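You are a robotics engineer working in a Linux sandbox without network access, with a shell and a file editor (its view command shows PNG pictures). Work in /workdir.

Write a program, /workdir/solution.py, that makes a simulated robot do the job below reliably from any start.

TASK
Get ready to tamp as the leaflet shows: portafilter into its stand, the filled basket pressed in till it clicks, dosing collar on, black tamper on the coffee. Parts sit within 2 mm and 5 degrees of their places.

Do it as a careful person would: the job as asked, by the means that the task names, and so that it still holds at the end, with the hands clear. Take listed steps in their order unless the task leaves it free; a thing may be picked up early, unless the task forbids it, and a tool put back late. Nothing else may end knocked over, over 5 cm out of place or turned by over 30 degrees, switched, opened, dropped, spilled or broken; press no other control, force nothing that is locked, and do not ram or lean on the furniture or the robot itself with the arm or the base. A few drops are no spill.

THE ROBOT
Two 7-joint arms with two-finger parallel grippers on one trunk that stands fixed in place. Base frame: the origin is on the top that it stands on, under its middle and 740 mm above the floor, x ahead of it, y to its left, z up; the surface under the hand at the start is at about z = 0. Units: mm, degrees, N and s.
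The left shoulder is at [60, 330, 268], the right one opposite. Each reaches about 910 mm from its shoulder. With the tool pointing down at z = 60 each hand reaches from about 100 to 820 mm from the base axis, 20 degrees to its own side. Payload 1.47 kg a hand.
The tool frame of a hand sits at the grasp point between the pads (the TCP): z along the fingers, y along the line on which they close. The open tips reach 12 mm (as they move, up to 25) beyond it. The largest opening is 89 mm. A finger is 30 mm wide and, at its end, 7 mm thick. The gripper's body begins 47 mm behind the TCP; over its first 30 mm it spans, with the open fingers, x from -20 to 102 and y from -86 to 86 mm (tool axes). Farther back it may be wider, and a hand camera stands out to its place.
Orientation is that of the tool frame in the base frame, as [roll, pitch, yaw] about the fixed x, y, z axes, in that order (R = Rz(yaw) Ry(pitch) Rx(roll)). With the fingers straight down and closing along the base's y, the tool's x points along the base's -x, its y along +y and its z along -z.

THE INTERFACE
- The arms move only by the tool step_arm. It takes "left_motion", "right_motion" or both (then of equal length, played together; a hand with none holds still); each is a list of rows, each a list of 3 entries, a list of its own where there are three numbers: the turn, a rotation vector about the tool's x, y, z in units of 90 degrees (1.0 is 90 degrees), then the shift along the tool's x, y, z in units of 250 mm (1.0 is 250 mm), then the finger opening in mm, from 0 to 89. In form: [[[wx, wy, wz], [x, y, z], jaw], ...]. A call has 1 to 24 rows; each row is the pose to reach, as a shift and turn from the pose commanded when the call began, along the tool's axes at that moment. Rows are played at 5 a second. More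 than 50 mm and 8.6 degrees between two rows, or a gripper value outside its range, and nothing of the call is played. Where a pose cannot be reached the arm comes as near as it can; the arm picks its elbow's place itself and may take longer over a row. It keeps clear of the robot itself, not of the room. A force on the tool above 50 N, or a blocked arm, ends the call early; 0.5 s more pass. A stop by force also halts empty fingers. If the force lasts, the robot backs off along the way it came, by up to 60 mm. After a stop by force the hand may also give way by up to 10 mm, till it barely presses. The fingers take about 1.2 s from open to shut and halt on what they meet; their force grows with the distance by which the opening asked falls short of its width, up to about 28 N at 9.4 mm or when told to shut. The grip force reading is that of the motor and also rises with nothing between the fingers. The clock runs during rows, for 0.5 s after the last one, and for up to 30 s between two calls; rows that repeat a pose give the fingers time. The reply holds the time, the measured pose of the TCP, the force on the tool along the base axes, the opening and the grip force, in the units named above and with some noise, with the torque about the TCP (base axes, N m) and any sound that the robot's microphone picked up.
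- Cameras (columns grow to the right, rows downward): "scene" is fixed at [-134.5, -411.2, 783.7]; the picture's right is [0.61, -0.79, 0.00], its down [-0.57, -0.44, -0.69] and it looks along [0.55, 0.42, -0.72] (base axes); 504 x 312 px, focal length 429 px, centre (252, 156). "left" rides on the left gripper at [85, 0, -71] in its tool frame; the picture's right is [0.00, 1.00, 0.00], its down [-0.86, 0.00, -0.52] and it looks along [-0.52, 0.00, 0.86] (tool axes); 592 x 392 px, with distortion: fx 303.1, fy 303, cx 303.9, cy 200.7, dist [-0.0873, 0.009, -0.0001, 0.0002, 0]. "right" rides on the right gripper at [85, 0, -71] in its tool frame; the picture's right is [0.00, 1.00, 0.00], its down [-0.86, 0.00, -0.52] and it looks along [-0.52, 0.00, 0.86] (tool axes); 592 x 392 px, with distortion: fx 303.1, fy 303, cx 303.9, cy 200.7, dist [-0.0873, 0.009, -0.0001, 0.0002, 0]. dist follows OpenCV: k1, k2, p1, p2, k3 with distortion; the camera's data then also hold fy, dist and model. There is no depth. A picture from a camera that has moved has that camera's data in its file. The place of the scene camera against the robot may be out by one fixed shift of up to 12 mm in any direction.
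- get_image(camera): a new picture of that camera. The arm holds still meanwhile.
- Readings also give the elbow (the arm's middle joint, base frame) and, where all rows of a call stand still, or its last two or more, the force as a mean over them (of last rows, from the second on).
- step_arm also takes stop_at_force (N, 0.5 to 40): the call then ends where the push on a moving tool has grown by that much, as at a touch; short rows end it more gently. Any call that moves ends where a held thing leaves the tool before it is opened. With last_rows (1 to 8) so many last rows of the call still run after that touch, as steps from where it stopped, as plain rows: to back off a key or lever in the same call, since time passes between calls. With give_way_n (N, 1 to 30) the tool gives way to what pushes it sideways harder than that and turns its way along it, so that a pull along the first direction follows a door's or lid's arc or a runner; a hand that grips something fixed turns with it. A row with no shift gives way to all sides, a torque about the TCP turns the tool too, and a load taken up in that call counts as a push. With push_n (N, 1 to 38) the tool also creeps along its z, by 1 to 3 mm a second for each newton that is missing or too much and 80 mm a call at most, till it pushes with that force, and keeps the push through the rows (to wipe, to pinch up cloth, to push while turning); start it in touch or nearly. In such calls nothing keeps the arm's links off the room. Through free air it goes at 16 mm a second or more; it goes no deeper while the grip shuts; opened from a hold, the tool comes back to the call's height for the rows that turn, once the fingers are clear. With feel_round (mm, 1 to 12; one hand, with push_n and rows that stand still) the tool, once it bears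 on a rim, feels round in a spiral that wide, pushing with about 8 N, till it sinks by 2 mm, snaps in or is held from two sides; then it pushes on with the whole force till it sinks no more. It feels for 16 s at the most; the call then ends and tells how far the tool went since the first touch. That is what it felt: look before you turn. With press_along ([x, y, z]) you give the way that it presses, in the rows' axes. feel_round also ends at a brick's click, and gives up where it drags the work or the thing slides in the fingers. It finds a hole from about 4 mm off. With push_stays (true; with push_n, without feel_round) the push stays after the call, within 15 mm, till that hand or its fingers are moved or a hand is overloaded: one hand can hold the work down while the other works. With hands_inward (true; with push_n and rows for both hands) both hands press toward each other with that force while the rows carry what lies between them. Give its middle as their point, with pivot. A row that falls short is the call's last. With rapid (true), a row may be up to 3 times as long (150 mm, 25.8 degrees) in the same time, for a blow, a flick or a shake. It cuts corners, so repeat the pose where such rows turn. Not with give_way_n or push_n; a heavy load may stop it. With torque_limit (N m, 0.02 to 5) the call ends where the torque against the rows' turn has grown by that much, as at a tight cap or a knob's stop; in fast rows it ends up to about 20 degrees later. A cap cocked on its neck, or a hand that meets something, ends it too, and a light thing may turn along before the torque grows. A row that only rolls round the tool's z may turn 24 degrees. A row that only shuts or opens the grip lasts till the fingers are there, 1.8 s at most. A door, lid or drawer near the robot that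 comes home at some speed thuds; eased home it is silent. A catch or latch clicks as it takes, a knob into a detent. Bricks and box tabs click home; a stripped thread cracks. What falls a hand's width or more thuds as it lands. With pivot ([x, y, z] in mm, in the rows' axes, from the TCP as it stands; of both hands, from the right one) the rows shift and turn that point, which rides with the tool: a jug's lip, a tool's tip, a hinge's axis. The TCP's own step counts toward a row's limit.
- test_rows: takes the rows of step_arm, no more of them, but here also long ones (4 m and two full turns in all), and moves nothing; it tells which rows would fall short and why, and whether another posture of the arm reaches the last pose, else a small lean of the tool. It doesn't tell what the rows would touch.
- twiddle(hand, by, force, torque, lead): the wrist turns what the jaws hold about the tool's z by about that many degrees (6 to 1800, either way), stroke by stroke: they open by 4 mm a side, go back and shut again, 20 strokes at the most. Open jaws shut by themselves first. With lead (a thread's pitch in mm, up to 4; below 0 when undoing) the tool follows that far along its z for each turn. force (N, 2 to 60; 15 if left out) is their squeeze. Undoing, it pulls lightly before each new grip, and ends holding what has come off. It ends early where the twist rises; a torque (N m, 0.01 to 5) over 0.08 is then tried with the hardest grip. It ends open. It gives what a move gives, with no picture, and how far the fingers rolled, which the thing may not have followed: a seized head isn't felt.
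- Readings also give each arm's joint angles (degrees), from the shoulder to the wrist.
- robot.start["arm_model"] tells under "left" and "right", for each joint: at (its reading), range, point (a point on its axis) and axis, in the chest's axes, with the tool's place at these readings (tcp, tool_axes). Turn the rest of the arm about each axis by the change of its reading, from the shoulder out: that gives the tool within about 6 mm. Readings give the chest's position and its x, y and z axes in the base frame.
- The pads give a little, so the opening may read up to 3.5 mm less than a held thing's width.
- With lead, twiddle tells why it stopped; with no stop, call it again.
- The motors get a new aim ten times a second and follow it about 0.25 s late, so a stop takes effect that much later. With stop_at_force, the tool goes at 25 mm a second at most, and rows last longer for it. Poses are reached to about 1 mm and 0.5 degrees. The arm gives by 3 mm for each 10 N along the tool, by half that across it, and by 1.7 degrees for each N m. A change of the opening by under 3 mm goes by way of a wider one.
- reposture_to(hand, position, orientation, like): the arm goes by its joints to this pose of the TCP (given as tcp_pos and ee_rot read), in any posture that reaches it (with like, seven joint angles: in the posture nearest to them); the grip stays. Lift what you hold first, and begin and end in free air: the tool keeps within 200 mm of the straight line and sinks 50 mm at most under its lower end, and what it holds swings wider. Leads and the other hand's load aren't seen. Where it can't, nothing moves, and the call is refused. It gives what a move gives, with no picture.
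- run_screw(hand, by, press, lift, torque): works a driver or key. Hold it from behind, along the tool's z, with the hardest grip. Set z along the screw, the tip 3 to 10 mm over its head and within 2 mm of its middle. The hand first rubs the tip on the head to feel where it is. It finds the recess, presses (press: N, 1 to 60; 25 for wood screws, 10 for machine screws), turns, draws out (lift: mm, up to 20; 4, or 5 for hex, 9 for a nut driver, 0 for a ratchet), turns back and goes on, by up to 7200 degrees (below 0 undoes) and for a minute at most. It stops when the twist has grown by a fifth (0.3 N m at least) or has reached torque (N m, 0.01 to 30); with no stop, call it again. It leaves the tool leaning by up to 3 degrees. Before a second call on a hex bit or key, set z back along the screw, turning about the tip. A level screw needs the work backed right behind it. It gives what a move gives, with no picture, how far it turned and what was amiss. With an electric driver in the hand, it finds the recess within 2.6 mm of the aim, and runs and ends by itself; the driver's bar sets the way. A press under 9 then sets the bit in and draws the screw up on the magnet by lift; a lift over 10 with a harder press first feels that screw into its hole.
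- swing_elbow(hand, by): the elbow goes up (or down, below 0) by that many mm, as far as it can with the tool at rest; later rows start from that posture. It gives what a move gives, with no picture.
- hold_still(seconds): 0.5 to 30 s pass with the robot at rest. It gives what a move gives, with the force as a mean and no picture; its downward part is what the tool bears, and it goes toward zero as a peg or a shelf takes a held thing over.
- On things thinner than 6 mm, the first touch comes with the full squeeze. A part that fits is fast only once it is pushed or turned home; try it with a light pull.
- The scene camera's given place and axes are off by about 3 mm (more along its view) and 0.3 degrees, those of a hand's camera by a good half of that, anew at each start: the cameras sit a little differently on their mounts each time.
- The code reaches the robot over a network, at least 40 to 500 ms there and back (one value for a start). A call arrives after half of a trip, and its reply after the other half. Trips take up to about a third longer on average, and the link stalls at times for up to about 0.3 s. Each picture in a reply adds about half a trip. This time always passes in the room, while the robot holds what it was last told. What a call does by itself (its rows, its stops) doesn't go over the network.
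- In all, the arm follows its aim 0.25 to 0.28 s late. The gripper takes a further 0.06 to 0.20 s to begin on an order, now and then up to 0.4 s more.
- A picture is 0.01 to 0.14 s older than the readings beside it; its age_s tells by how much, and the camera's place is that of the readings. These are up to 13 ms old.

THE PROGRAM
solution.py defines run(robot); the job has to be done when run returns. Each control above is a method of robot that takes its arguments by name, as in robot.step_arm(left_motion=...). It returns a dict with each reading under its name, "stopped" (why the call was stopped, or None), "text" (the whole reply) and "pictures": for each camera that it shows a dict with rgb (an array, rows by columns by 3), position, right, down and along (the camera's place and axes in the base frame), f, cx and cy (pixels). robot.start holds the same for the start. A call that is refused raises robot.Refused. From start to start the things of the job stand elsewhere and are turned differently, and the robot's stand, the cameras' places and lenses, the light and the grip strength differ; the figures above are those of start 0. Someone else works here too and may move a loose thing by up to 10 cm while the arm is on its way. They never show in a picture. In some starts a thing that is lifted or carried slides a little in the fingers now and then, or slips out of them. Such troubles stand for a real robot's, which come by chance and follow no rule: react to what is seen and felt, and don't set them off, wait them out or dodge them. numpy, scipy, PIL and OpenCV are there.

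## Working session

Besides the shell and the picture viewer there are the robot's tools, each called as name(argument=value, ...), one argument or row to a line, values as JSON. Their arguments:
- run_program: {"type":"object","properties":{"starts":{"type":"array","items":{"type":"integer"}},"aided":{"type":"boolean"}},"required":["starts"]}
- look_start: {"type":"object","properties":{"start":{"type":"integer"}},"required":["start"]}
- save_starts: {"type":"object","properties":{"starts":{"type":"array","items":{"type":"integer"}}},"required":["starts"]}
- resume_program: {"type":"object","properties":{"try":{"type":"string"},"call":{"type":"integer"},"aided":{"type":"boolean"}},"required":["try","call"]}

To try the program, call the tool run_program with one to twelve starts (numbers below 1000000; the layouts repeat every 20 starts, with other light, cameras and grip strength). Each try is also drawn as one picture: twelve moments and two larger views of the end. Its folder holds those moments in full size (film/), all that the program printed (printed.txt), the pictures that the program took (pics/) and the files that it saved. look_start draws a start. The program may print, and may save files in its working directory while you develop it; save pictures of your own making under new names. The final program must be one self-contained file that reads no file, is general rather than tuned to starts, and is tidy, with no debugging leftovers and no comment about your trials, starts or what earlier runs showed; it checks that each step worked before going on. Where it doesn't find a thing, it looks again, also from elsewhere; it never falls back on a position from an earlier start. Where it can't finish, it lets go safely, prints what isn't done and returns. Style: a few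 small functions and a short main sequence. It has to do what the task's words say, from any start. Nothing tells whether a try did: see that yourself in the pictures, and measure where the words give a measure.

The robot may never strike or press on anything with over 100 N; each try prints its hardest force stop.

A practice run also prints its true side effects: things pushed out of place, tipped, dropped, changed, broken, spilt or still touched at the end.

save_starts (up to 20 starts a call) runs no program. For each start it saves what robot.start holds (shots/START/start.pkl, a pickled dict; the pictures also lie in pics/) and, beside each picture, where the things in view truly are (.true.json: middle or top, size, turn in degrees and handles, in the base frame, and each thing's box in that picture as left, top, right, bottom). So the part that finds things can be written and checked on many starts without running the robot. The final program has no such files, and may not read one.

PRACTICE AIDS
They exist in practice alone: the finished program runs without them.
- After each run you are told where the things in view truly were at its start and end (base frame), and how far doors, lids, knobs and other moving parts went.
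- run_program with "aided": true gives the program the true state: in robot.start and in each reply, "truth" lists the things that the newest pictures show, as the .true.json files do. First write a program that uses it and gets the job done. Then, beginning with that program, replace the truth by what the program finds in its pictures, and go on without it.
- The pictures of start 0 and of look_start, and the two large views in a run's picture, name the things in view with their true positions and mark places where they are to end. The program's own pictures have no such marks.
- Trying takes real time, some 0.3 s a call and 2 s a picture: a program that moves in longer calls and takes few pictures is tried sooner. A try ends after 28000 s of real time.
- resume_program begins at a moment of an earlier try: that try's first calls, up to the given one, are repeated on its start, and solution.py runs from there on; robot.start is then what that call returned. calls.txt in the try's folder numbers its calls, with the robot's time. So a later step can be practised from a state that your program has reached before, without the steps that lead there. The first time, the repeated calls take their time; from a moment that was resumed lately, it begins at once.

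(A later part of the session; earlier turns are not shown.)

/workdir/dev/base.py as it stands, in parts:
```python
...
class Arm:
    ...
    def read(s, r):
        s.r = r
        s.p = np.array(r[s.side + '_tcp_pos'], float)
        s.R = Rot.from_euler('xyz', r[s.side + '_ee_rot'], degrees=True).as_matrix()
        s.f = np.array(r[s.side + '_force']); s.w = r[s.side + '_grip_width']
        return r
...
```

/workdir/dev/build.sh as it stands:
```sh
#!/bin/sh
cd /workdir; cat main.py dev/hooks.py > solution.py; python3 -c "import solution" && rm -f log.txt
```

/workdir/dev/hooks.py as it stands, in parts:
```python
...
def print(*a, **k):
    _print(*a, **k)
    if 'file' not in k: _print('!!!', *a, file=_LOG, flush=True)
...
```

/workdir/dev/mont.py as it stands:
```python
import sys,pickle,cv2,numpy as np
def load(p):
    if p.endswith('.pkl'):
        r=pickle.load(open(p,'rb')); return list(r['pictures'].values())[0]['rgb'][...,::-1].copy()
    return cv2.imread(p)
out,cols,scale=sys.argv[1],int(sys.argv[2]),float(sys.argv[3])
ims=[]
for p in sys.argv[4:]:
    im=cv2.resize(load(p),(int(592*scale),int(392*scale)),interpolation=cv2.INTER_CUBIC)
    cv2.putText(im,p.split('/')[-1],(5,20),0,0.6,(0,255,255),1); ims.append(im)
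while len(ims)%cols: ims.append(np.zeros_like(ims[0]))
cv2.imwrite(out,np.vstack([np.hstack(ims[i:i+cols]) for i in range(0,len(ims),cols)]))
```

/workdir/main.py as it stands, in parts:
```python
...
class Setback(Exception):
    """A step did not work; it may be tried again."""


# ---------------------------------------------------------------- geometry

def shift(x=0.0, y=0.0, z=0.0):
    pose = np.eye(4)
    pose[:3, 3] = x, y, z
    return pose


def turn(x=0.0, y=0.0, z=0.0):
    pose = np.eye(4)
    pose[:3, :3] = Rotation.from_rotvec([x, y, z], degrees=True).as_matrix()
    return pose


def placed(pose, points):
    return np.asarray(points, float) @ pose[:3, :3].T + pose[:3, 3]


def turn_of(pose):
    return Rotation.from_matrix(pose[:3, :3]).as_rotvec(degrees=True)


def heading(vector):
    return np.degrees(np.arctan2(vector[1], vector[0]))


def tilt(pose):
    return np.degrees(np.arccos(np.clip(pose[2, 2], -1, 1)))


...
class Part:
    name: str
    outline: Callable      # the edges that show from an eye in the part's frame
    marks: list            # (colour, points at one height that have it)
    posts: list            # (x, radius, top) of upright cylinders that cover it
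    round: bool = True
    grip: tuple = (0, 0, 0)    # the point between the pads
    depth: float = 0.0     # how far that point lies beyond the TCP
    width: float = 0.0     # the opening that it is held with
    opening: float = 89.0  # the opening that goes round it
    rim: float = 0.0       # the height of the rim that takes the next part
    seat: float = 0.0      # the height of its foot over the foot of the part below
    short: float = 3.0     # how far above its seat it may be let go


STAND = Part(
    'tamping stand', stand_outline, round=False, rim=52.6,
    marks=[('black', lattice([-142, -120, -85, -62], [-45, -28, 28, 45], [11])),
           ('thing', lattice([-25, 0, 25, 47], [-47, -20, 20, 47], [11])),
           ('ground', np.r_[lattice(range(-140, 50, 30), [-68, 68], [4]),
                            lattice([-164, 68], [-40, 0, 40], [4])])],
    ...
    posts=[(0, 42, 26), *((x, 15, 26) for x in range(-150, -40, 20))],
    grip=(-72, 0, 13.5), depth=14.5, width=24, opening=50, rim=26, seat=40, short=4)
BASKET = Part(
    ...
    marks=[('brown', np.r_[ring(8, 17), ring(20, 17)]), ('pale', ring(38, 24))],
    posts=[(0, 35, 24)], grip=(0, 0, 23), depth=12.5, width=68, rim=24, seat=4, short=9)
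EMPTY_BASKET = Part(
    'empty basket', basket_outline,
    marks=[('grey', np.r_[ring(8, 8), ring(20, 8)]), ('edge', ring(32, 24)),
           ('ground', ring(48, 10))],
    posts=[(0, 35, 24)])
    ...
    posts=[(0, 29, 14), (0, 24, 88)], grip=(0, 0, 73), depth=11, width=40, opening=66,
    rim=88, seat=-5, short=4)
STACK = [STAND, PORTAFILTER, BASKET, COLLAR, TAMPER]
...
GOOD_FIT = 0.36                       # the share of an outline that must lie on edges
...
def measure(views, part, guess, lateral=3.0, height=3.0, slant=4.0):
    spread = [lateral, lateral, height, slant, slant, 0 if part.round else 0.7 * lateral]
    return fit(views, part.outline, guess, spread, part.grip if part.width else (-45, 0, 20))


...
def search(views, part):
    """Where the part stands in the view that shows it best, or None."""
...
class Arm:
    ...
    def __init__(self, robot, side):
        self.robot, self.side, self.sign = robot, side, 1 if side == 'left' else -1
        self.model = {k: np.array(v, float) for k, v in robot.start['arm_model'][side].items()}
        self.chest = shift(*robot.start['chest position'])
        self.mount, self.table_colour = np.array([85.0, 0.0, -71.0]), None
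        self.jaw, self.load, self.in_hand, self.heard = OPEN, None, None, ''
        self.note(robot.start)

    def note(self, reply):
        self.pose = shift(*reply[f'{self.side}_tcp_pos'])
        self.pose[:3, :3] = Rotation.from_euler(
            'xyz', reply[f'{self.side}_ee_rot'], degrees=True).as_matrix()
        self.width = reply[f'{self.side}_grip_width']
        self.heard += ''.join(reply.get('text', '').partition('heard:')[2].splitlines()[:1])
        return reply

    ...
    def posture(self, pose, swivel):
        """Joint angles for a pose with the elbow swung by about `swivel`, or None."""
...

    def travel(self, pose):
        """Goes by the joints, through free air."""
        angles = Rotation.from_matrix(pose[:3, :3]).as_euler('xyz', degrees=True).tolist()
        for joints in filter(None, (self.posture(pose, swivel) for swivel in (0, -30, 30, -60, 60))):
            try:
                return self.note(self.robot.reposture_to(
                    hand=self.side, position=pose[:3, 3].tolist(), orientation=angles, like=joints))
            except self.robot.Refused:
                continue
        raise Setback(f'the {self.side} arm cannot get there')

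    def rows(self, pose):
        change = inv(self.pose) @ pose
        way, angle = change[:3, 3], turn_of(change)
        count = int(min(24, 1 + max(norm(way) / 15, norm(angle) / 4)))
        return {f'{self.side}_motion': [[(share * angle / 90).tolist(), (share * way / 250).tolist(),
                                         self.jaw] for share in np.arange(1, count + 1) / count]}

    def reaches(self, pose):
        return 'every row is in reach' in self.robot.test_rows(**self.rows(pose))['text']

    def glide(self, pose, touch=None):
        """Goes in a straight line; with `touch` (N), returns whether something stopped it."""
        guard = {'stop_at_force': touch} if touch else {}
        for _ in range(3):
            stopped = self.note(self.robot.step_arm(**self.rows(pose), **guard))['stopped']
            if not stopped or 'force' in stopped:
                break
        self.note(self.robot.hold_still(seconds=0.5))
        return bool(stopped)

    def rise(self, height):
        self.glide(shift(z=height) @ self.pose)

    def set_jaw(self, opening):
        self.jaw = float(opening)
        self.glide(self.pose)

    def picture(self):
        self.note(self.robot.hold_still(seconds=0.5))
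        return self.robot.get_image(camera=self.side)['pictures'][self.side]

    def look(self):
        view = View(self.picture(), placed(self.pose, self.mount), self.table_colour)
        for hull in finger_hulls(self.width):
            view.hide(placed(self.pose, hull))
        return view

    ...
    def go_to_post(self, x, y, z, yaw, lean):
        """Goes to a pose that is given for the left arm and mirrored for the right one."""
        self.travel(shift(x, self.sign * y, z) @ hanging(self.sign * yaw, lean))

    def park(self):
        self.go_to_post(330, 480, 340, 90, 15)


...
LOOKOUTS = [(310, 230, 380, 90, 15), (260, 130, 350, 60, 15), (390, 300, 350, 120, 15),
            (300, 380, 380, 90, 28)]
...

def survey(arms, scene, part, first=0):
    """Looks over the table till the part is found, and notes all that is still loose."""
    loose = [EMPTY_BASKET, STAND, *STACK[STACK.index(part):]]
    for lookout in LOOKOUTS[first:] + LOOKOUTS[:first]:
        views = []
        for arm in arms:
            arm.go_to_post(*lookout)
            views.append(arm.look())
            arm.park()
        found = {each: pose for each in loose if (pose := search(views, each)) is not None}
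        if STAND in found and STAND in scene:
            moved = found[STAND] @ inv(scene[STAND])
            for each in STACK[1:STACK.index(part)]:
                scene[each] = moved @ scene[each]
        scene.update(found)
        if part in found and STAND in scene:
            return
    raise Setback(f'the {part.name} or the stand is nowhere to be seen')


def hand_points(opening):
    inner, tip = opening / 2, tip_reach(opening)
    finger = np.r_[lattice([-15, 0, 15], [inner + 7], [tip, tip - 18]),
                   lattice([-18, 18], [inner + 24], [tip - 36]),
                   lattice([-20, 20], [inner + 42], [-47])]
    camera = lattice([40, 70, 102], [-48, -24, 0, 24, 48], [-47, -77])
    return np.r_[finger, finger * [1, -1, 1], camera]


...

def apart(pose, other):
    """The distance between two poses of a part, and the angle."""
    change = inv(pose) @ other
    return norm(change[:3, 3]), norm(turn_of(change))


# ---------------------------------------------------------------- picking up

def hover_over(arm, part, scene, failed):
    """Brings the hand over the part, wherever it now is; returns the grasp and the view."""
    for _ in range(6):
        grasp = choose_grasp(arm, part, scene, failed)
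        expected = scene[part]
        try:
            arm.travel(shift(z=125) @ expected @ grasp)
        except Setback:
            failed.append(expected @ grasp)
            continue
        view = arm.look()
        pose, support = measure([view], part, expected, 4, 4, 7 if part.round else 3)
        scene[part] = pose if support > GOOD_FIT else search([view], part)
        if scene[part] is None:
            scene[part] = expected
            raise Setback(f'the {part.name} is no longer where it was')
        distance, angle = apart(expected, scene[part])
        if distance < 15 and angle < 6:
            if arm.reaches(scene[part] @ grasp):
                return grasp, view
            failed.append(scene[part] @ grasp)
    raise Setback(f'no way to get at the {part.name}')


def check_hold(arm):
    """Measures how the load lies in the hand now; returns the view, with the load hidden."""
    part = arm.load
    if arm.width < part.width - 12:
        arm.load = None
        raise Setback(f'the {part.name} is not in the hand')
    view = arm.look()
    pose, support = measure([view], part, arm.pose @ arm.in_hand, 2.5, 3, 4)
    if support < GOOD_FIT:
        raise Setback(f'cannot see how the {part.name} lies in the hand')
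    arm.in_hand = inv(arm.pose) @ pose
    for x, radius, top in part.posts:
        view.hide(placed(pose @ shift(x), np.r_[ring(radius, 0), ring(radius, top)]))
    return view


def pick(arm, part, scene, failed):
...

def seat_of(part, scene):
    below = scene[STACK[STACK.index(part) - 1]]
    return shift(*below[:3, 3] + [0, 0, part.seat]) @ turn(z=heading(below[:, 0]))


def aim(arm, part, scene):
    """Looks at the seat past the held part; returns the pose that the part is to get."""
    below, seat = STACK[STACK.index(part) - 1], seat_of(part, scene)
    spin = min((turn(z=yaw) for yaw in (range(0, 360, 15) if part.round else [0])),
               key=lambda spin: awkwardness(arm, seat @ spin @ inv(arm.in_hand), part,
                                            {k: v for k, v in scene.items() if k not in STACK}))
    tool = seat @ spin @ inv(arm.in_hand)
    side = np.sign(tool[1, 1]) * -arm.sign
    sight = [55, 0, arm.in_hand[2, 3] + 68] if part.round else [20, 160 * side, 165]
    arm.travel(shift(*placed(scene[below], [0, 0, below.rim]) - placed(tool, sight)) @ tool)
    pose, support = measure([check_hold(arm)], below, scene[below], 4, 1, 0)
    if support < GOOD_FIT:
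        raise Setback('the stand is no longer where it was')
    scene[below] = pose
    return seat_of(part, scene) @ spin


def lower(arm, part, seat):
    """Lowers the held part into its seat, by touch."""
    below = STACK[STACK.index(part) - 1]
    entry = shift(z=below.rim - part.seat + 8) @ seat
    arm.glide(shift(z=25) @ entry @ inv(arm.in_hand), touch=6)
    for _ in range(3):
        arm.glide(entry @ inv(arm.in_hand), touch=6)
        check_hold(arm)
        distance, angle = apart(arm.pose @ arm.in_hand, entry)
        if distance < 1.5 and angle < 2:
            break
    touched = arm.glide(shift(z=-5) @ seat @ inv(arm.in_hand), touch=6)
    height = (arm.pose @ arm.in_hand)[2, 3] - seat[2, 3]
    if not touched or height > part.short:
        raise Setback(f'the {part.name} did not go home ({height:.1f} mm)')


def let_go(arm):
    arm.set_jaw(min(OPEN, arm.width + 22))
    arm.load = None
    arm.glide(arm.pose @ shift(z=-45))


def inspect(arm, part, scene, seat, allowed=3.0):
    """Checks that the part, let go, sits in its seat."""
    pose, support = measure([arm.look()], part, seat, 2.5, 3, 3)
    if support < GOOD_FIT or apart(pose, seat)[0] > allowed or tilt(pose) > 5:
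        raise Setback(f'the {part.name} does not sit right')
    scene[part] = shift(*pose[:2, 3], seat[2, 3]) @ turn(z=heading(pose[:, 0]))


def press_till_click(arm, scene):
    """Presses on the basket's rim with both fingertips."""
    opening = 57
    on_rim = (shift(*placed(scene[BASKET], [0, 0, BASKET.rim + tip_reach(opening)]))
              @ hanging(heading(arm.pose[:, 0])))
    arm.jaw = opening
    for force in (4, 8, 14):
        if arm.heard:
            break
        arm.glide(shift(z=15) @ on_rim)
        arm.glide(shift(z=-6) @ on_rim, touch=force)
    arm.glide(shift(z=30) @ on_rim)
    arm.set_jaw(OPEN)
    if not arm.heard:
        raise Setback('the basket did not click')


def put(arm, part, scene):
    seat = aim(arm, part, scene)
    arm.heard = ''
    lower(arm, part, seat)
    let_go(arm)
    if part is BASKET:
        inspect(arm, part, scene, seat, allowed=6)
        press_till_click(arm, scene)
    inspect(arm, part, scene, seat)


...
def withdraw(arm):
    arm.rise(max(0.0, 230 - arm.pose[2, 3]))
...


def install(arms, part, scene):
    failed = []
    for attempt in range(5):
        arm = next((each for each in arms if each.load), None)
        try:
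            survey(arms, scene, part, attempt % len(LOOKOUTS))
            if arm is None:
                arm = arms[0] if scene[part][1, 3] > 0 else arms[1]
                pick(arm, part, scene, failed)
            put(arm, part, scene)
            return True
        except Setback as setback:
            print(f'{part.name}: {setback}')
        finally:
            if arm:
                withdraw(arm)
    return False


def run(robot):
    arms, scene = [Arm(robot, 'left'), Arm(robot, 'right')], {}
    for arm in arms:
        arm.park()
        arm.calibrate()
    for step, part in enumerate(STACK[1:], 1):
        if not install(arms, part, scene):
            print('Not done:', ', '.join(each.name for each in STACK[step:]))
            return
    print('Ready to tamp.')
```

```bash
cd /workdir; head -14 runs/013_start2/printed.txt | cut -c1-400; ls runs/013_start2/pics | head; python3 dev/mont.py pics/a.png 2 1 $(ls runs/013_start2/pics/*right.png | tail -3) runs/011_start2/film/05*.png
```

```text
0.3 [0.15 0.4  0.39]
1 [0.32 0.32 0.37]
2 [0.3  0.32 0.6 ]
4 [0.38 0.61 0.46]
8 [0.42 0.48 0.52]
start 240.3 [353.5, 69.1, 110.1] [-179.6, 17.9, 44.0] F [-0.6, 0.0, -0.7] T [-0.01, 0.0, -0.05] w 68.7  
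   TRUE bottomless p [286.0, 52.0, 53.0] -76.0 0 [40.0, 66.0]
   TRUE filled coffe [351.0, 66.0, 86.0] 98.0 1 [73.0, 100.0]
offset 241.6 [353.8, 71.3, 109.7] [-179.6, 17.9, 44.0] F [0.5, 1.2, -0.8] T [0.02, 0.03, 0.04] w 68.7  
down 243.3 [354.1, 71.7, 95.1] [-179.6, 17.9, 44.0] F [-0.9, 1.1, -0.7] T [-0.01, -0.06, 0.03] w 68.7 stopped in row 3 (right hand): the force on the tool changed by as much as was asked; the commanded pose now lies on the row's line, as far along as t 
rest 244.6 [354.0, 71.9, 95.6] [-179.6, 17.9, 44.0] F [-0.1, 0.8, -0.9] T [-0.02, -0.05, -0.01] w 68.7  
feel 253.0 [348.1, 69.1, 87.3] [178.9, 18.2, 44.2] F [-1.1, 1.3, -0.2] T [-0.01, -0.06, 0.01] w 68.0 stopped in row 2 (right hand): it sank and bears again, or is held from two sides; the commanded pose is now the measured one ['the right tool went since the first touch: [-5.6, -3.2, -6.7]']
rest 254.2 [348.1, 69.1, 87.4] [178.9, 18.2, 44.2] F [-0.3, 0.4, 0.5] T [-0.05, -0.01, 0.01] w 68.0  
   TRUE tamping stan [302.0, 57.0, 28.0] -77.0 0 [0.0, 56.0]
208_right.json
208_right.png
215_right.json
215_right.png
234_right.json
234_right.png
```

View /workdir/pics/a.png

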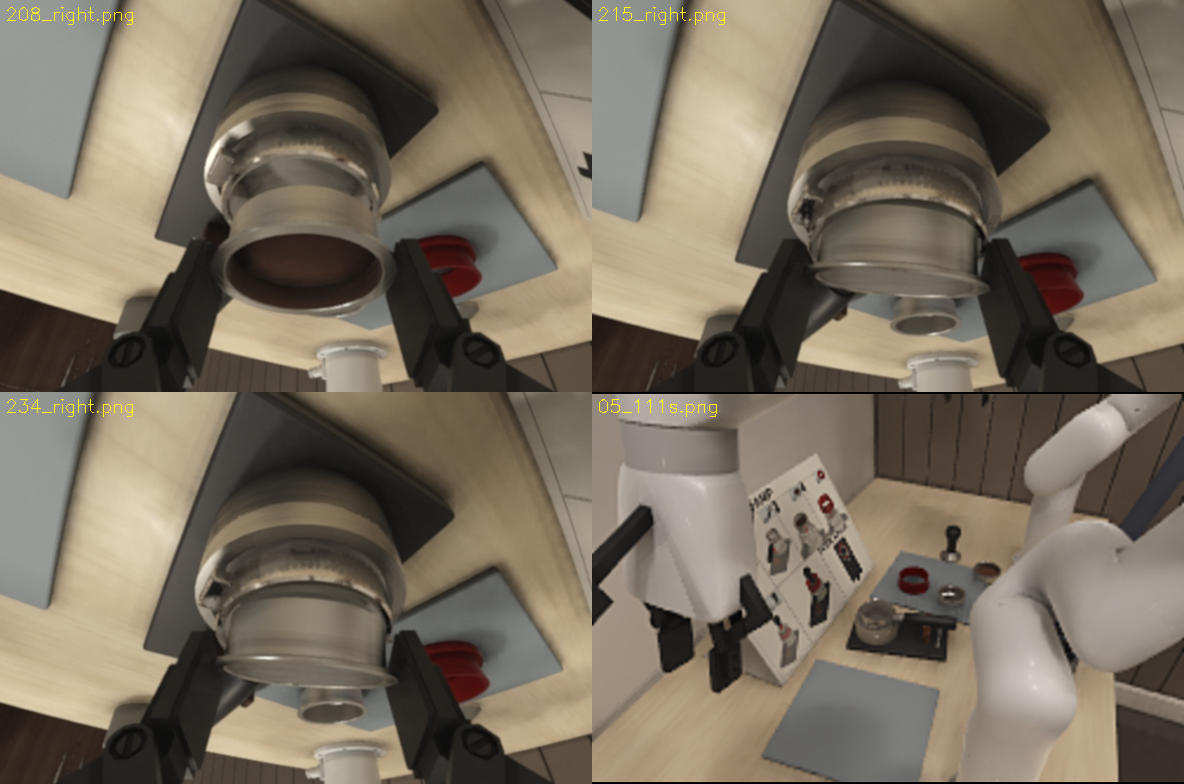

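```bash
cd /workdir; grep -o "the commanded pose now lies.*" runs/013_start2/calls.txt | head -1; python3 - <<'E'
s=open('main.py').read()
s=s.replace('''    """A step did not work; it may be tried again."""
''','''    """A step did not work; it may be tried again."""


class Lost(Setback):
    """A thing is not where it was thought to be."""
''')
s=s.replace("""    short: float = 3.0     # how far above its seat it may be let go
""","""    catch: float = 3.0     # stopped higher than this above its seat, it stands on an edge
""").replace("seat=40, short=4","seat=40, catch=5").replace("seat=4, short=9","seat=4, catch=11").replace("seat=-5, short=4","seat=-5, catch=7")
s=s.replace("""        self.note(robot.start)

""","""        self.note(robot.start)
        self.told = self.pose

""")
a=s.index("    def travel(self, pose):"); b=s.index("    def picture(self):")
s=s[:a]+'''    def travel(self, pose):
        """Goes by the joints, through free air."""
        angles = Rotation.from_matrix(pose[:3, :3]).as_euler('xyz', degrees=True).tolist()
        for joints in filter(None, (self.posture(pose, swivel) for swivel in (0, -30, 30, -60, 60))):
            try:
                self.note(self.robot.reposture_to(
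                    hand=self.side, position=pose[:3, 3].tolist(), orientation=angles, like=joints))
            except self.robot.Refused:
                continue
            self.told = pose
            if apart(self.pose, pose)[0] < 6:
                return
        raise Setback(f'the {self.side} arm cannot get there')

    def rows(self, pose, pace):
        """One call's rows toward a pose, `pace` mm apart, and the pose that they lead to."""
        change = inv(self.told) @ pose
        way, angle = change[:3, 3], turn_of(change)
        count = int(1 + max(norm(way) / pace, norm(angle) / 4))
        shares = np.arange(1, min(count, 24) + 1) / count
        rows = [[(k * angle / 90).tolist(), (k * way / 250).tolist(), self.jaw] for k in shares]
        return ({f'{self.side}_motion': rows},
                self.told @ shift(*shares[-1] * way) @ turn(*shares[-1] * angle))

    def reaches(self, pose):
        return 'every row is in reach' in self.robot.test_rows(**self.rows(pose, 20)[0])['text']

    def glide(self, pose, touch=None, pace=15.0):
        """Goes in a straight line; returns whether a push (of `touch` N) stopped it."""
        guard = {'stop_at_force': touch} if touch else {}
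        for _ in range(5):
            motion, end = self.rows(pose, pace)
            stopped = self.note(self.robot.step_arm(**motion, **guard))['stopped']
            if stopped or apart(self.pose, end)[0] > 6:
                way = end[:3, 3] - self.told[:3, 3]
                share = (self.pose - self.told)[:3, 3] @ way / (way @ way + 1e-9)
                end = shift(*self.told[:3, 3] + share * way - self.pose[:3, 3]) @ self.pose
                end = end if apart(self.pose, end)[0] < 2 else self.pose
            self.told = end
            if stopped and 'force' in stopped:
                return True
            if np.allclose(end, pose):
                break
        return False

    def rise(self, height):
        self.glide(shift(z=height) @ self.told)

    def set_jaw(self, opening):
        self.jaw = float(opening)
        self.glide(self.told)

'''+s[b:]
s=s.replace('''def apart(pose, other):
    """The distance between two poses of a part, and the angle."""
    change = inv(pose) @ other
    return norm(change[:3, 3]), norm(turn_of(change))


''','').replace('''def heading(vector):''','''def apart(pose, other):
    """The distance between two poses, and the angle."""
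    change = inv(pose) @ other
    return norm(change[:3, 3]), norm(turn_of(change))


def heading(vector):''')
a=s.index("def survey("); b=s.index("def hand_points(")
s=s[:a]+'''def survey(arms, scene, part, first):
    """Looks over the table with the free hands till all that this step needs is found."""
    free, step = [arm for arm in arms if arm.load is None], STACK.index(part)
    needed = [STAND, part] if free == arms else [STAND]
    for lookout in LOOKOUTS[first:] + LOOKOUTS[:first]:
        views = []
        for arm in free:
            arm.go_to_post(*lookout)
            views.append(arm.look())
            arm.park()
        found = {each: search(views, each) for each in [EMPTY_BASKET, *needed, *STACK[step + 1:]]}
        found = {each: pose for each, pose in found.items() if pose is not None}
        for each in STACK[1:step] if STAND in found else []:
            scene[each] = found[STAND] @ shift(z=scene[each][2, 3] - found[STAND][2, 3])
        scene.update(found)
        needed = [each for each in needed if each not in found]
        if not needed:
            return
    raise Lost(f'the {needed[0].name} is nowhere to be seen')


'''+s[b:]
s=s.replace("raise Setback(f'the {part.name} is no longer where it was')","raise Lost(f'the {part.name} is no longer where it was')")
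s=s.replace("raise Setback(f'the {part.name} is not in the hand')","raise Lost(f'the {part.name} is not in the hand')")
s=s.replace("raise Setback('the stand is no longer where it was')","raise Lost('the stand is no longer where it was')")
a=s.index("def lower("); b=s.index("def let_go(")
s=s[:a]+'''def lower(arm, part, seat):
    """Lowers the held part into its seat; where it catches on an edge, tries beside it."""
    def tool_for(pose, height):
        return shift(z=height) @ pose @ inv(arm.in_hand)

    def height():
        return (arm.pose @ arm.in_hand)[2, 3] - seat[2, 3]

    entry = STACK[STACK.index(part) - 1].rim - part.seat + 7
    arm.glide(tool_for(seat, entry + 25), touch=6)
    arm.glide(tool_for(seat, entry), touch=6)
    for nudge in NUDGES:
        check_hold(arm)
        arm.glide(tool_for(shift(*nudge) @ seat, entry), touch=6)
        if not arm.glide(tool_for(shift(*nudge) @ seat, -5), touch=2.5, pace=1.2):
            raise Lost(f'nothing bears the {part.name}')
        if height() < part.catch:
            arm.glide(shift(z=-5 - height()) @ arm.told, touch=4, pace=1.2)
            check_hold(arm)
            if height() < part.catch and tilt(arm.pose @ arm.in_hand) < 5:
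                return
        arm.rise(entry - min(0.0, height()) - (arm.told @ arm.in_hand)[2, 3] + seat[2, 3])
    raise Setback(f'the {part.name} does not go home')


'''+s[b:]
s=s.replace('''def seat_of(part, scene):''','''NUDGES = [(0, 0), *(placed(turn(z=angle), [radius, 0, 0])[:2] for radius in (1.1, 2.1)
                    for angle in (0, 120, 240, 60, 180, 300))]


def seat_of(part, scene):''')
a=s.index("def inspect("); b=s.index("def press_till_click(")
s=s[:a]+'''def inspect(arm, part, scene, seat):
    """Checks that the part, let go, sits in its seat."""
    pose, support = measure([arm.look()], part, seat, 2.5, 3, 3)
    if support < GOOD_FIT:
        raise Lost(f'the {part.name} is not in its place')
    scene[part] = pose
    if apart(pose, seat)[0] > 4.5 or tilt(pose) > 5:
        raise Setback(f'the {part.name} does not sit right')
    scene[part] = shift(*pose[:2, 3], seat[2, 3]) @ turn(z=heading(pose[:, 0]))


'''+s[b:]
s=s.replace("inspect(arm, part, scene, seat, allowed=6)","inspect(arm, part, scene, seat)")
s=s.replace("arm.glide(arm.pose @ shift(z=-45))","arm.glide(arm.told @ shift(z=-45))")
a=s.index("def install("); b=s.index("def run(")
s=s[:a]+'''def install(arms, part, scene):
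    """Puts one part in its place, with fresh tries after a setback; returns whether it is there."""
    failed, lost = [], True
    for attempt in range(6):
        arm = next((each for each in arms if each.load), None)
        try:
            if lost:
                survey(arms, scene, part, attempt % len(LOOKOUTS))
            if arm is None:
                arm = arms[0] if scene[part][1, 3] > 0 else arms[1]
                pick(arm, part, scene, failed)
            put(arm, part, scene)
            return True
        except Setback as setback:
            print(f'{part.name}: {setback}')
            lost = isinstance(setback, Lost)
        finally:
            if arm:
                withdraw(arm)
    return False


'''+s[b:]
open('main.py','w').write(s)
E
grep -h -o "the commanded pose now lies.*" -r runs/01[0-3]*/ --include=*.txt | sort | uniq -c | sort -rn | head -3; dev/build.sh
```

```text
      4 the commanded pose now lies on the row's line, as far along as t 
      1 the commanded pose now lies on the row's line, as far along as  
```

run_program(
  starts=[2,4,6,8,9,10,11,12,13,14],
  aided=true,
)

```text
start 2: the program ran to its end; ended at 327 s after 198 calls; force stops 0; side effects: none; picture: runs/014_start2/film.png
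truly, at the start (base frame, mm): tamping stand middle [302.0, 57.0, 28.0], turned -77.0 degrees; bottomless portafilter middle [310.0, 247.0, 21.0], turned 105.0 degrees; dosing collar middle [331.0, -114.0, 22.0], turned 3.0 degrees; black tamper middle [283.0, -280.0, 44.0], turned -132.0 degrees; filled coffee basket middle [173.0, -214.0, 20.0], turned 99.0 degrees; tamping leaflet middle [550.0, 51.0, 133.0], turned -90.0 degrees; tamping fittings board middle [290.0, -140.0, 4.0], turned -90.0 degrees; tamping parts board middle [294.0, 273.0, 4.0], turned -84.0 degrees; empty filter basket middle [230.0, -88.0, 20.0], turned -90.0 degrees
truly, at the end (base frame, mm): tamping stand middle [302.0, 57.0, 28.0], turned -77.0 degrees; bottomless portafilter middle [286.0, 53.0, 53.0], turned -76.0 degrees; dosing collar middle [350.0, 69.0, 75.0], turned 31.0 degrees; black tamper middle [349.0, 70.0, 100.0], turned -90.0 degrees; filled coffee basket middle [349.0, 69.0, 56.0], turned 111.0 degrees; tamping parts board middle [294.0, 273.0, 4.0], turned -84.0 degrees
Ready to tamp.

start 4: the program ran to its end; ended at 342 s after 249 calls; force stops 0; side effects: none; picture: runs/014_start4/film.png
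truly, at the start (base frame, mm): tamping stand middle [265.0, 8.0, 28.0], turned -97.0 degrees; bottomless portafilter middle [229.0, 282.0, 21.0], turned -38.0 degrees; dosing collar middle [391.0, -150.0, 22.0], turned 104.0 degrees; black tamper middle [292.0, -313.0, 49.0], turned 47.0 degrees; filled coffee basket middle [183.0, -315.0, 17.0], turned -139.0 degrees; tamping leaflet middle [569.0, -50.0, 133.0], turned -91.0 degrees; tamping parts board middle [309.0, 216.0, 4.0], turned -90.0 degrees; tamping fittings board middle [290.0, -190.0, 4.0], turned -90.0 degrees; empty filter basket middle [230.0, -138.0, 20.0], turned -90.0 degrees
truly, at the end (base frame, mm): tamping stand middle [265.0, 8.0, 28.0], turned -97.0 degrees; bottomless portafilter middle [247.0, 10.0, 53.0], turned -97.0 degrees; dosing collar middle [312.0, 1.0, 75.0], turned 97.0 degrees; black tamper middle [312.0, 1.0, 100.0], turned 52.0 degrees; filled coffee basket middle [312.0, 1.0, 56.0], turned -144.0 degrees; green t-shirt middle [202.0, 633.0, 44.0], its own corners (two of the hem, then the upper outer ends) [[194.0, 727.0, 4.0], [221.0, 623.0, 2.0], [73.0, 714.0, 12.0], [262.0, 702.0, 1.0]], the middle of its top edge [170.0, 523.0, 4.0], 12% lying open; tamping parts board middle [309.0, 215.0, 4.0], turned -90.0 degrees; tamping fittings board middle [290.0, -190.0, 4.0], turned -90.0 degrees
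tamper: the tamper is no longer where it was
tamper: the tamper is no longer where it was
Ready to tamp.

start 6: the program ran to its end; ended at 442 s after 242 calls; force stops 0; side effects: none; picture: runs/014_start6/film.png
truly, at the start (base frame, mm): tamping stand middle [336.0, 113.0, 28.0], turned -88.0 degrees; bottomless portafilter middle [273.0, 329.0, 21.0], turned -37.0 degrees; dosing collar middle [343.0, -173.0, 22.0], turned -114.0 degrees; black tamper middle [491.0, -176.0, 48.0], turned -50.0 degrees; filled coffee basket middle [225.0, -152.0, 20.0], turned 126.0 degrees; tamping leaflet middle [614.0, 95.0, 133.0], turned -88.0 degrees; tamping parts board middle [340.0, 310.0, 4.0], turned -90.0 degrees; tamping fittings board middle [341.0, -90.0, 4.0], turned -89.0 degrees; empty filter basket middle [280.0, -39.0, 20.0], turned -89.0 degrees
truly, at the end (base frame, mm): tamping stand middle [336.0, 113.0, 28.0], turned -88.0 degrees; bottomless portafilter middle [319.0, 112.0, 53.0], turned -87.0 degrees; dosing collar middle [385.0, 115.0, 75.0], turned -96.0 degrees; black tamper middle [385.0, 115.0, 100.0], turned 8.0 degrees; filled coffee basket middle [385.0, 115.0, 56.0], turned 130.0 degrees; tamping parts board middle [340.0, 310.0, 4.0], turned -90.0 degrees
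tamper: the tamper is no longer where it was
tamper: the tamper is not in the hand
Ready to tamp.

start 8: the program ran to its end; ended at 312 s after 231 calls; force stops 0; side effects: none; picture: runs/014_start8/film.png
truly, at the start (base frame, mm): tamping stand middle [275.0, 36.0, 28.0], turned 89.0 degrees; bottomless portafilter middle [374.0, 231.0, 21.0], turned 159.0 degrees; dosing collar middle [341.0, -105.0, 22.0], turned -92.0 degrees; black tamper middle [404.0, -238.0, 52.0], turned 147.0 degrees; filled coffee basket middle [166.0, -199.0, 20.0], turned 159.0 degrees; tamping leaflet middle [565.0, 100.0, 133.0], turned -90.0 degrees; tamping parts board middle [291.0, 275.0, 4.0], turned -96.0 degrees; tamping fittings board middle [284.0, -152.0, 4.0], turned -92.0 degrees; empty filter basket middle [226.0, -98.0, 20.0], turned -92.0 degrees
truly, at the end (base frame, mm): tamping stand middle [275.0, 36.0, 28.0], turned 89.0 degrees; bottomless portafilter middle [293.0, 34.0, 53.0], turned 87.0 degrees; dosing collar middle [228.0, 37.0, 75.0], turned -80.0 degrees; black tamper middle [227.0, 37.0, 100.0], turned 174.0 degrees; filled coffee basket middle [228.0, 37.0, 56.0], turned 159.0 degrees; green t-shirt middle [202.0, 683.0, 44.0], its own corners (two of the hem, then the upper outer ends) [[194.0, 777.0, 4.0], [221.0, 673.0, 2.0], [73.0, 764.0, 12.0], [262.0, 752.0, 1.0]], the middle of its top edge [170.0, 573.0, 4.0], 12% lying open; tamping parts board middle [291.0, 275.0, 4.0], turned -96.0 degrees
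Ready to tamp.

start 9: the program ran to its end; ended at 283 s after 202 calls; force stops 0; side effects: none; picture: runs/014_start9/film.png
truly, at the start (base frame, mm): tamping stand middle [273.0, 19.0, 28.0], turned -83.0 degrees; bottomless portafilter middle [345.0, 151.0, 21.0], turned -85.0 degrees; dosing collar middle [366.0, -132.0, 22.0], turned 12.0 degrees; black tamper middle [409.0, -275.0, 52.0], turned -48.0 degrees; filled coffee basket middle [192.0, -291.0, 20.0], turned 170.0 degrees; tamping leaflet middle [570.0, 65.0, 133.0], turned -90.0 degrees; tamping parts board middle [290.0, 210.0, 4.0], turned -90.0 degrees; empty filter basket middle [230.0, -139.0, 20.0], turned -91.0 degrees; tamping fittings board middle [289.0, -193.0, 4.0], turned -91.0 degrees
truly, at the end (base frame, mm): tamping stand middle [273.0, 19.0, 28.0], turned -83.0 degrees; bottomless portafilter middle [255.0, 16.0, 53.0], turned -81.0 degrees; dosing collar middle [319.0, 26.0, 75.0], turned 34.0 degrees; black tamper middle [319.0, 26.0, 100.0], turned -24.0 degrees; filled coffee basket middle [319.0, 26.0, 56.0], turned -177.0 degrees; tamping parts board middle [290.0, 210.0, 4.0], turned -90.0 degrees; tamping fittings board middle [289.0, -193.0, 4.0], turned -91.0 degrees
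Ready to tamp.

start 10: the program ran to its end; ended at 348 s after 247 calls; force stops 0; side effects: none; picture: runs/014_start10/film.png
truly, at the start (base frame, mm): tamping stand middle [343.0, -83.0, 28.0], turned -95.0 degrees; bottomless portafilter middle [382.0, 136.0, 21.0], turned 131.0 degrees; dosing collar middle [422.0, -209.0, 22.0], turned -77.0 degrees; black tamper middle [396.0, -448.0, 44.0], turned 102.0 degrees; filled coffee basket middle [236.0, -406.0, 19.0], turned -117.0 degrees; tamping leaflet middle [607.0, -50.0, 133.0], turned -90.0 degrees; tamping fittings board middle [341.0, -293.0, 4.0], turned -88.0 degrees; empty filter basket middle [279.0, -243.0, 20.0], turned -88.0 degrees; tamping parts board middle [331.0, 121.0, 4.0], turned -97.0 degrees
truly, at the end (base frame, mm): tamping stand middle [343.0, -83.0, 28.0], turned -95.0 degrees; bottomless portafilter middle [326.0, -83.0, 53.0], turned -95.0 degrees; dosing collar middle [392.0, -88.0, 75.0], turned -82.0 degrees; black tamper middle [392.0, -88.0, 100.0], turned 112.0 degrees; filled coffee basket middle [391.0, -88.0, 56.0], turned -92.0 degrees; green t-shirt middle [253.0, 533.0, 44.0], its own corners (two of the hem, then the upper outer ends) [[244.0, 627.0, 4.0], [272.0, 523.0, 2.0], [124.0, 614.0, 12.0], [312.0, 602.0, 1.0]], the middle of its top edge [220.0, 423.0, 4.0], 12% lying open; tamping fittings board middle [341.0, -293.0, 4.0], turned -88.0 degrees; empty filter basket middle [279.0, -243.0, 20.0], turned -88.0 degrees
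tamper: the tamper is no longer where it was
tamper: the tamper is no longer where it was
tamper: the tamper is no longer where it was
Ready to tamp.

start 11: the program ran to its end; ended at 350 s after 191 calls; force stops 0; side effects: none; picture: runs/014_start11/film.png
truly, at the start (base frame, mm): tamping stand middle [329.0, 10.0, 28.0], turned -90.0 degrees; bottomless portafilter middle [257.0, 191.0, 21.0], turned -146.0 degrees; dosing collar middle [226.0, -242.0, 22.0], turned 163.0 degrees; black tamper middle [465.0, -316.0, 48.0], turned -171.0 degrees; filled coffee basket middle [372.0, -352.0, 12.0], turned 19.0 degrees; tamping leaflet middle [611.0, 24.0, 133.0], turned -92.0 degrees; tamping parts board middle [331.0, 201.0, 4.0], turned -90.0 degrees; empty filter basket middle [280.0, -138.0, 20.0], turned -90.0 degrees; tamping fittings board middle [340.0, -190.0, 4.0], turned -90.0 degrees
truly, at the end (base frame, mm): tamping stand middle [329.0, 10.0, 28.0], turned -90.0 degrees; bottomless portafilter middle [313.0, 9.0, 53.0], turned -89.0 degrees; dosing collar middle [377.0, 11.0, 75.0], turned 118.0 degrees; black tamper middle [378.0, 11.0, 100.0], turned -156.0 degrees; filled coffee basket middle [378.0, 10.0, 56.0], turned 62.0 degrees; tamping parts board middle [331.0, 201.0, 4.0], turned -90.0 degrees; tamping fittings board middle [340.0, -190.0, 4.0], turned -90.0 degrees
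Ready to tamp.

start 12: the program ran to its end; ended at 411 s after 230 calls; force stops 0; side effects: none; picture: runs/014_start12/film.png
truly, at the start (base frame, mm): tamping stand middle [371.0, 2.0, 28.0], turned 82.0 degrees; bottomless portafilter middle [303.0, 297.0, 21.0], turned -149.0 degrees; dosing collar middle [132.0, -172.0, 14.0], turned -87.0 degrees; black tamper middle [347.0, -320.0, 49.0], turned -115.0 degrees; filled coffee basket middle [234.0, -280.0, 20.0], turned -146.0 degrees; tamping leaflet middle [610.0, 64.0, 133.0], turned -90.0 degrees; tamping fittings board middle [348.0, -195.0, 4.0], turned -91.0 degrees; tamping parts board middle [350.0, 226.0, 4.0], turned -79.0 degrees; empty filter basket middle [289.0, -142.0, 20.0], turned -91.0 degrees
truly, at the end (base frame, mm): tamping stand middle [371.0, 2.0, 28.0], turned 82.0 degrees; bottomless portafilter middle [389.0, 0.0, 53.0], turned 81.0 degrees; dosing collar middle [324.0, 10.0, 75.0], turned -80.0 degrees; black tamper middle [324.0, 10.0, 100.0], turned -123.0 degrees; filled coffee basket middle [324.0, 10.0, 56.0], turned 26.0 degrees; green t-shirt middle [252.0, 633.0, 44.0], its own corners (two of the hem, then the upper outer ends) [[244.0, 727.0, 4.0], [271.0, 623.0, 2.0], [123.0, 714.0, 12.0], [312.0, 702.0, 1.0]], the middle of its top edge [220.0, 523.0, 4.0], 12% lying open; tamping parts board middle [350.0, 226.0, 4.0], turned -79.0 degrees; tamping fittings board middle [348.0, -195.0, 4.0], turned -91.0 degrees
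filled basket: the filled basket is not in the hand
Ready to tamp.

start 13: the program ran to its end; ended at 426 s after 268 calls; force stops 0; side effects: none; picture: runs/014_start13/film.png
truly, at the start (base frame, mm): tamping stand middle [313.0, 13.0, 28.0], turned -100.0 degrees; bottomless portafilter middle [237.0, 202.0, 19.0], turned 87.0 degrees; dosing collar middle [406.0, -165.0, 22.0], turned -99.0 degrees; black tamper middle [366.0, -288.0, 52.0], turned -57.0 degrees; filled coffee basket middle [225.0, -306.0, 17.0], turned -176.0 degrees; tamping leaflet middle [603.0, 26.0, 133.0], turned -90.0 degrees; tamping fittings board middle [344.0, -206.0, 4.0], turned -99.0 degrees; empty filter basket middle [292.0, -146.0, 20.0], turned -99.0 degrees; tamping parts board middle [363.0, 212.0, 4.0], turned -89.0 degrees
truly, at the end (base frame, mm): tamping stand middle [313.0, 13.0, 28.0], turned -100.0 degrees; bottomless portafilter middle [296.0, 14.0, 53.0], turned -98.0 degrees; dosing collar middle [362.0, 5.0, 75.0], turned -95.0 degrees; black tamper middle [361.0, 6.0, 100.0], turned -38.0 degrees; filled coffee basket middle [361.0, 5.0, 56.0], turned -155.0 degrees; green t-shirt middle [252.0, 633.0, 44.0], its own corners (two of the hem, then the upper outer ends) [[244.0, 727.0, 4.0], [271.0, 623.0, 2.0], [123.0, 714.0, 12.0], [312.0, 702.0, 1.0]], the middle of its top edge [220.0, 523.0, 4.0], 12% lying open; tamping parts board middle [363.0, 212.0, 4.0], turned -89.0 degrees; tamping fittings board middle [344.0, -206.0, 4.0], turned -99.0 degrees
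tamper: the tamper does not go home
Ready to tamp.

start 14: the program ran to its end; ended at 394 s after 229 calls; force stops 0; side effects: none; picture: runs/014_start14/film.png
truly, at the start (base frame, mm): tamping stand middle [223.0, 0.0, 28.0], turned -82.0 degrees; bottomless portafilter middle [247.0, 216.0, 21.0], turned 39.0 degrees; dosing collar middle [440.0, -142.0, 22.0], turned -132.0 degrees; black tamper middle [386.0, -293.0, 52.0], turned 104.0 degrees; filled coffee basket middle [263.0, -258.0, 20.0], turned -22.0 degrees; tamping leaflet middle [617.0, 18.0, 133.0], turned -89.0 degrees; tamping parts board middle [335.0, 213.0, 4.0], turned -86.0 degrees; tamping fittings board middle [340.0, -190.0, 4.0], turned -90.0 degrees; empty filter basket middle [280.0, -138.0, 20.0], turned -90.0 degrees
truly, at the end (base frame, mm): tamping stand middle [223.0, 0.0, 28.0], turned -82.0 degrees; bottomless portafilter middle [205.0, -3.0, 53.0], turned -81.0 degrees; dosing collar middle [269.0, 6.0, 75.0], turned -138.0 degrees; black tamper middle [269.0, 6.0, 100.0], turned 125.0 degrees; filled coffee basket middle [269.0, 6.0, 56.0], turned 2.0 degrees; green t-shirt middle [253.0, 633.0, 44.0], its own corners (two of the hem, then the upper outer ends) [[244.0, 727.0, 4.0], [272.0, 623.0, 2.0], [124.0, 714.0, 12.0], [312.0, 702.0, 1.0]], the middle of its top edge [220.0, 523.0, 4.0], 12% lying open; tamping parts board middle [335.0, 213.0, 4.0], turned -86.0 degrees; tamping fittings board middle [340.0, -190.0, 4.0], turned -90.0 degrees
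tamper: the tamper is not in the hand
tamper: the tamper is no longer where it was
Ready to tamp.
```

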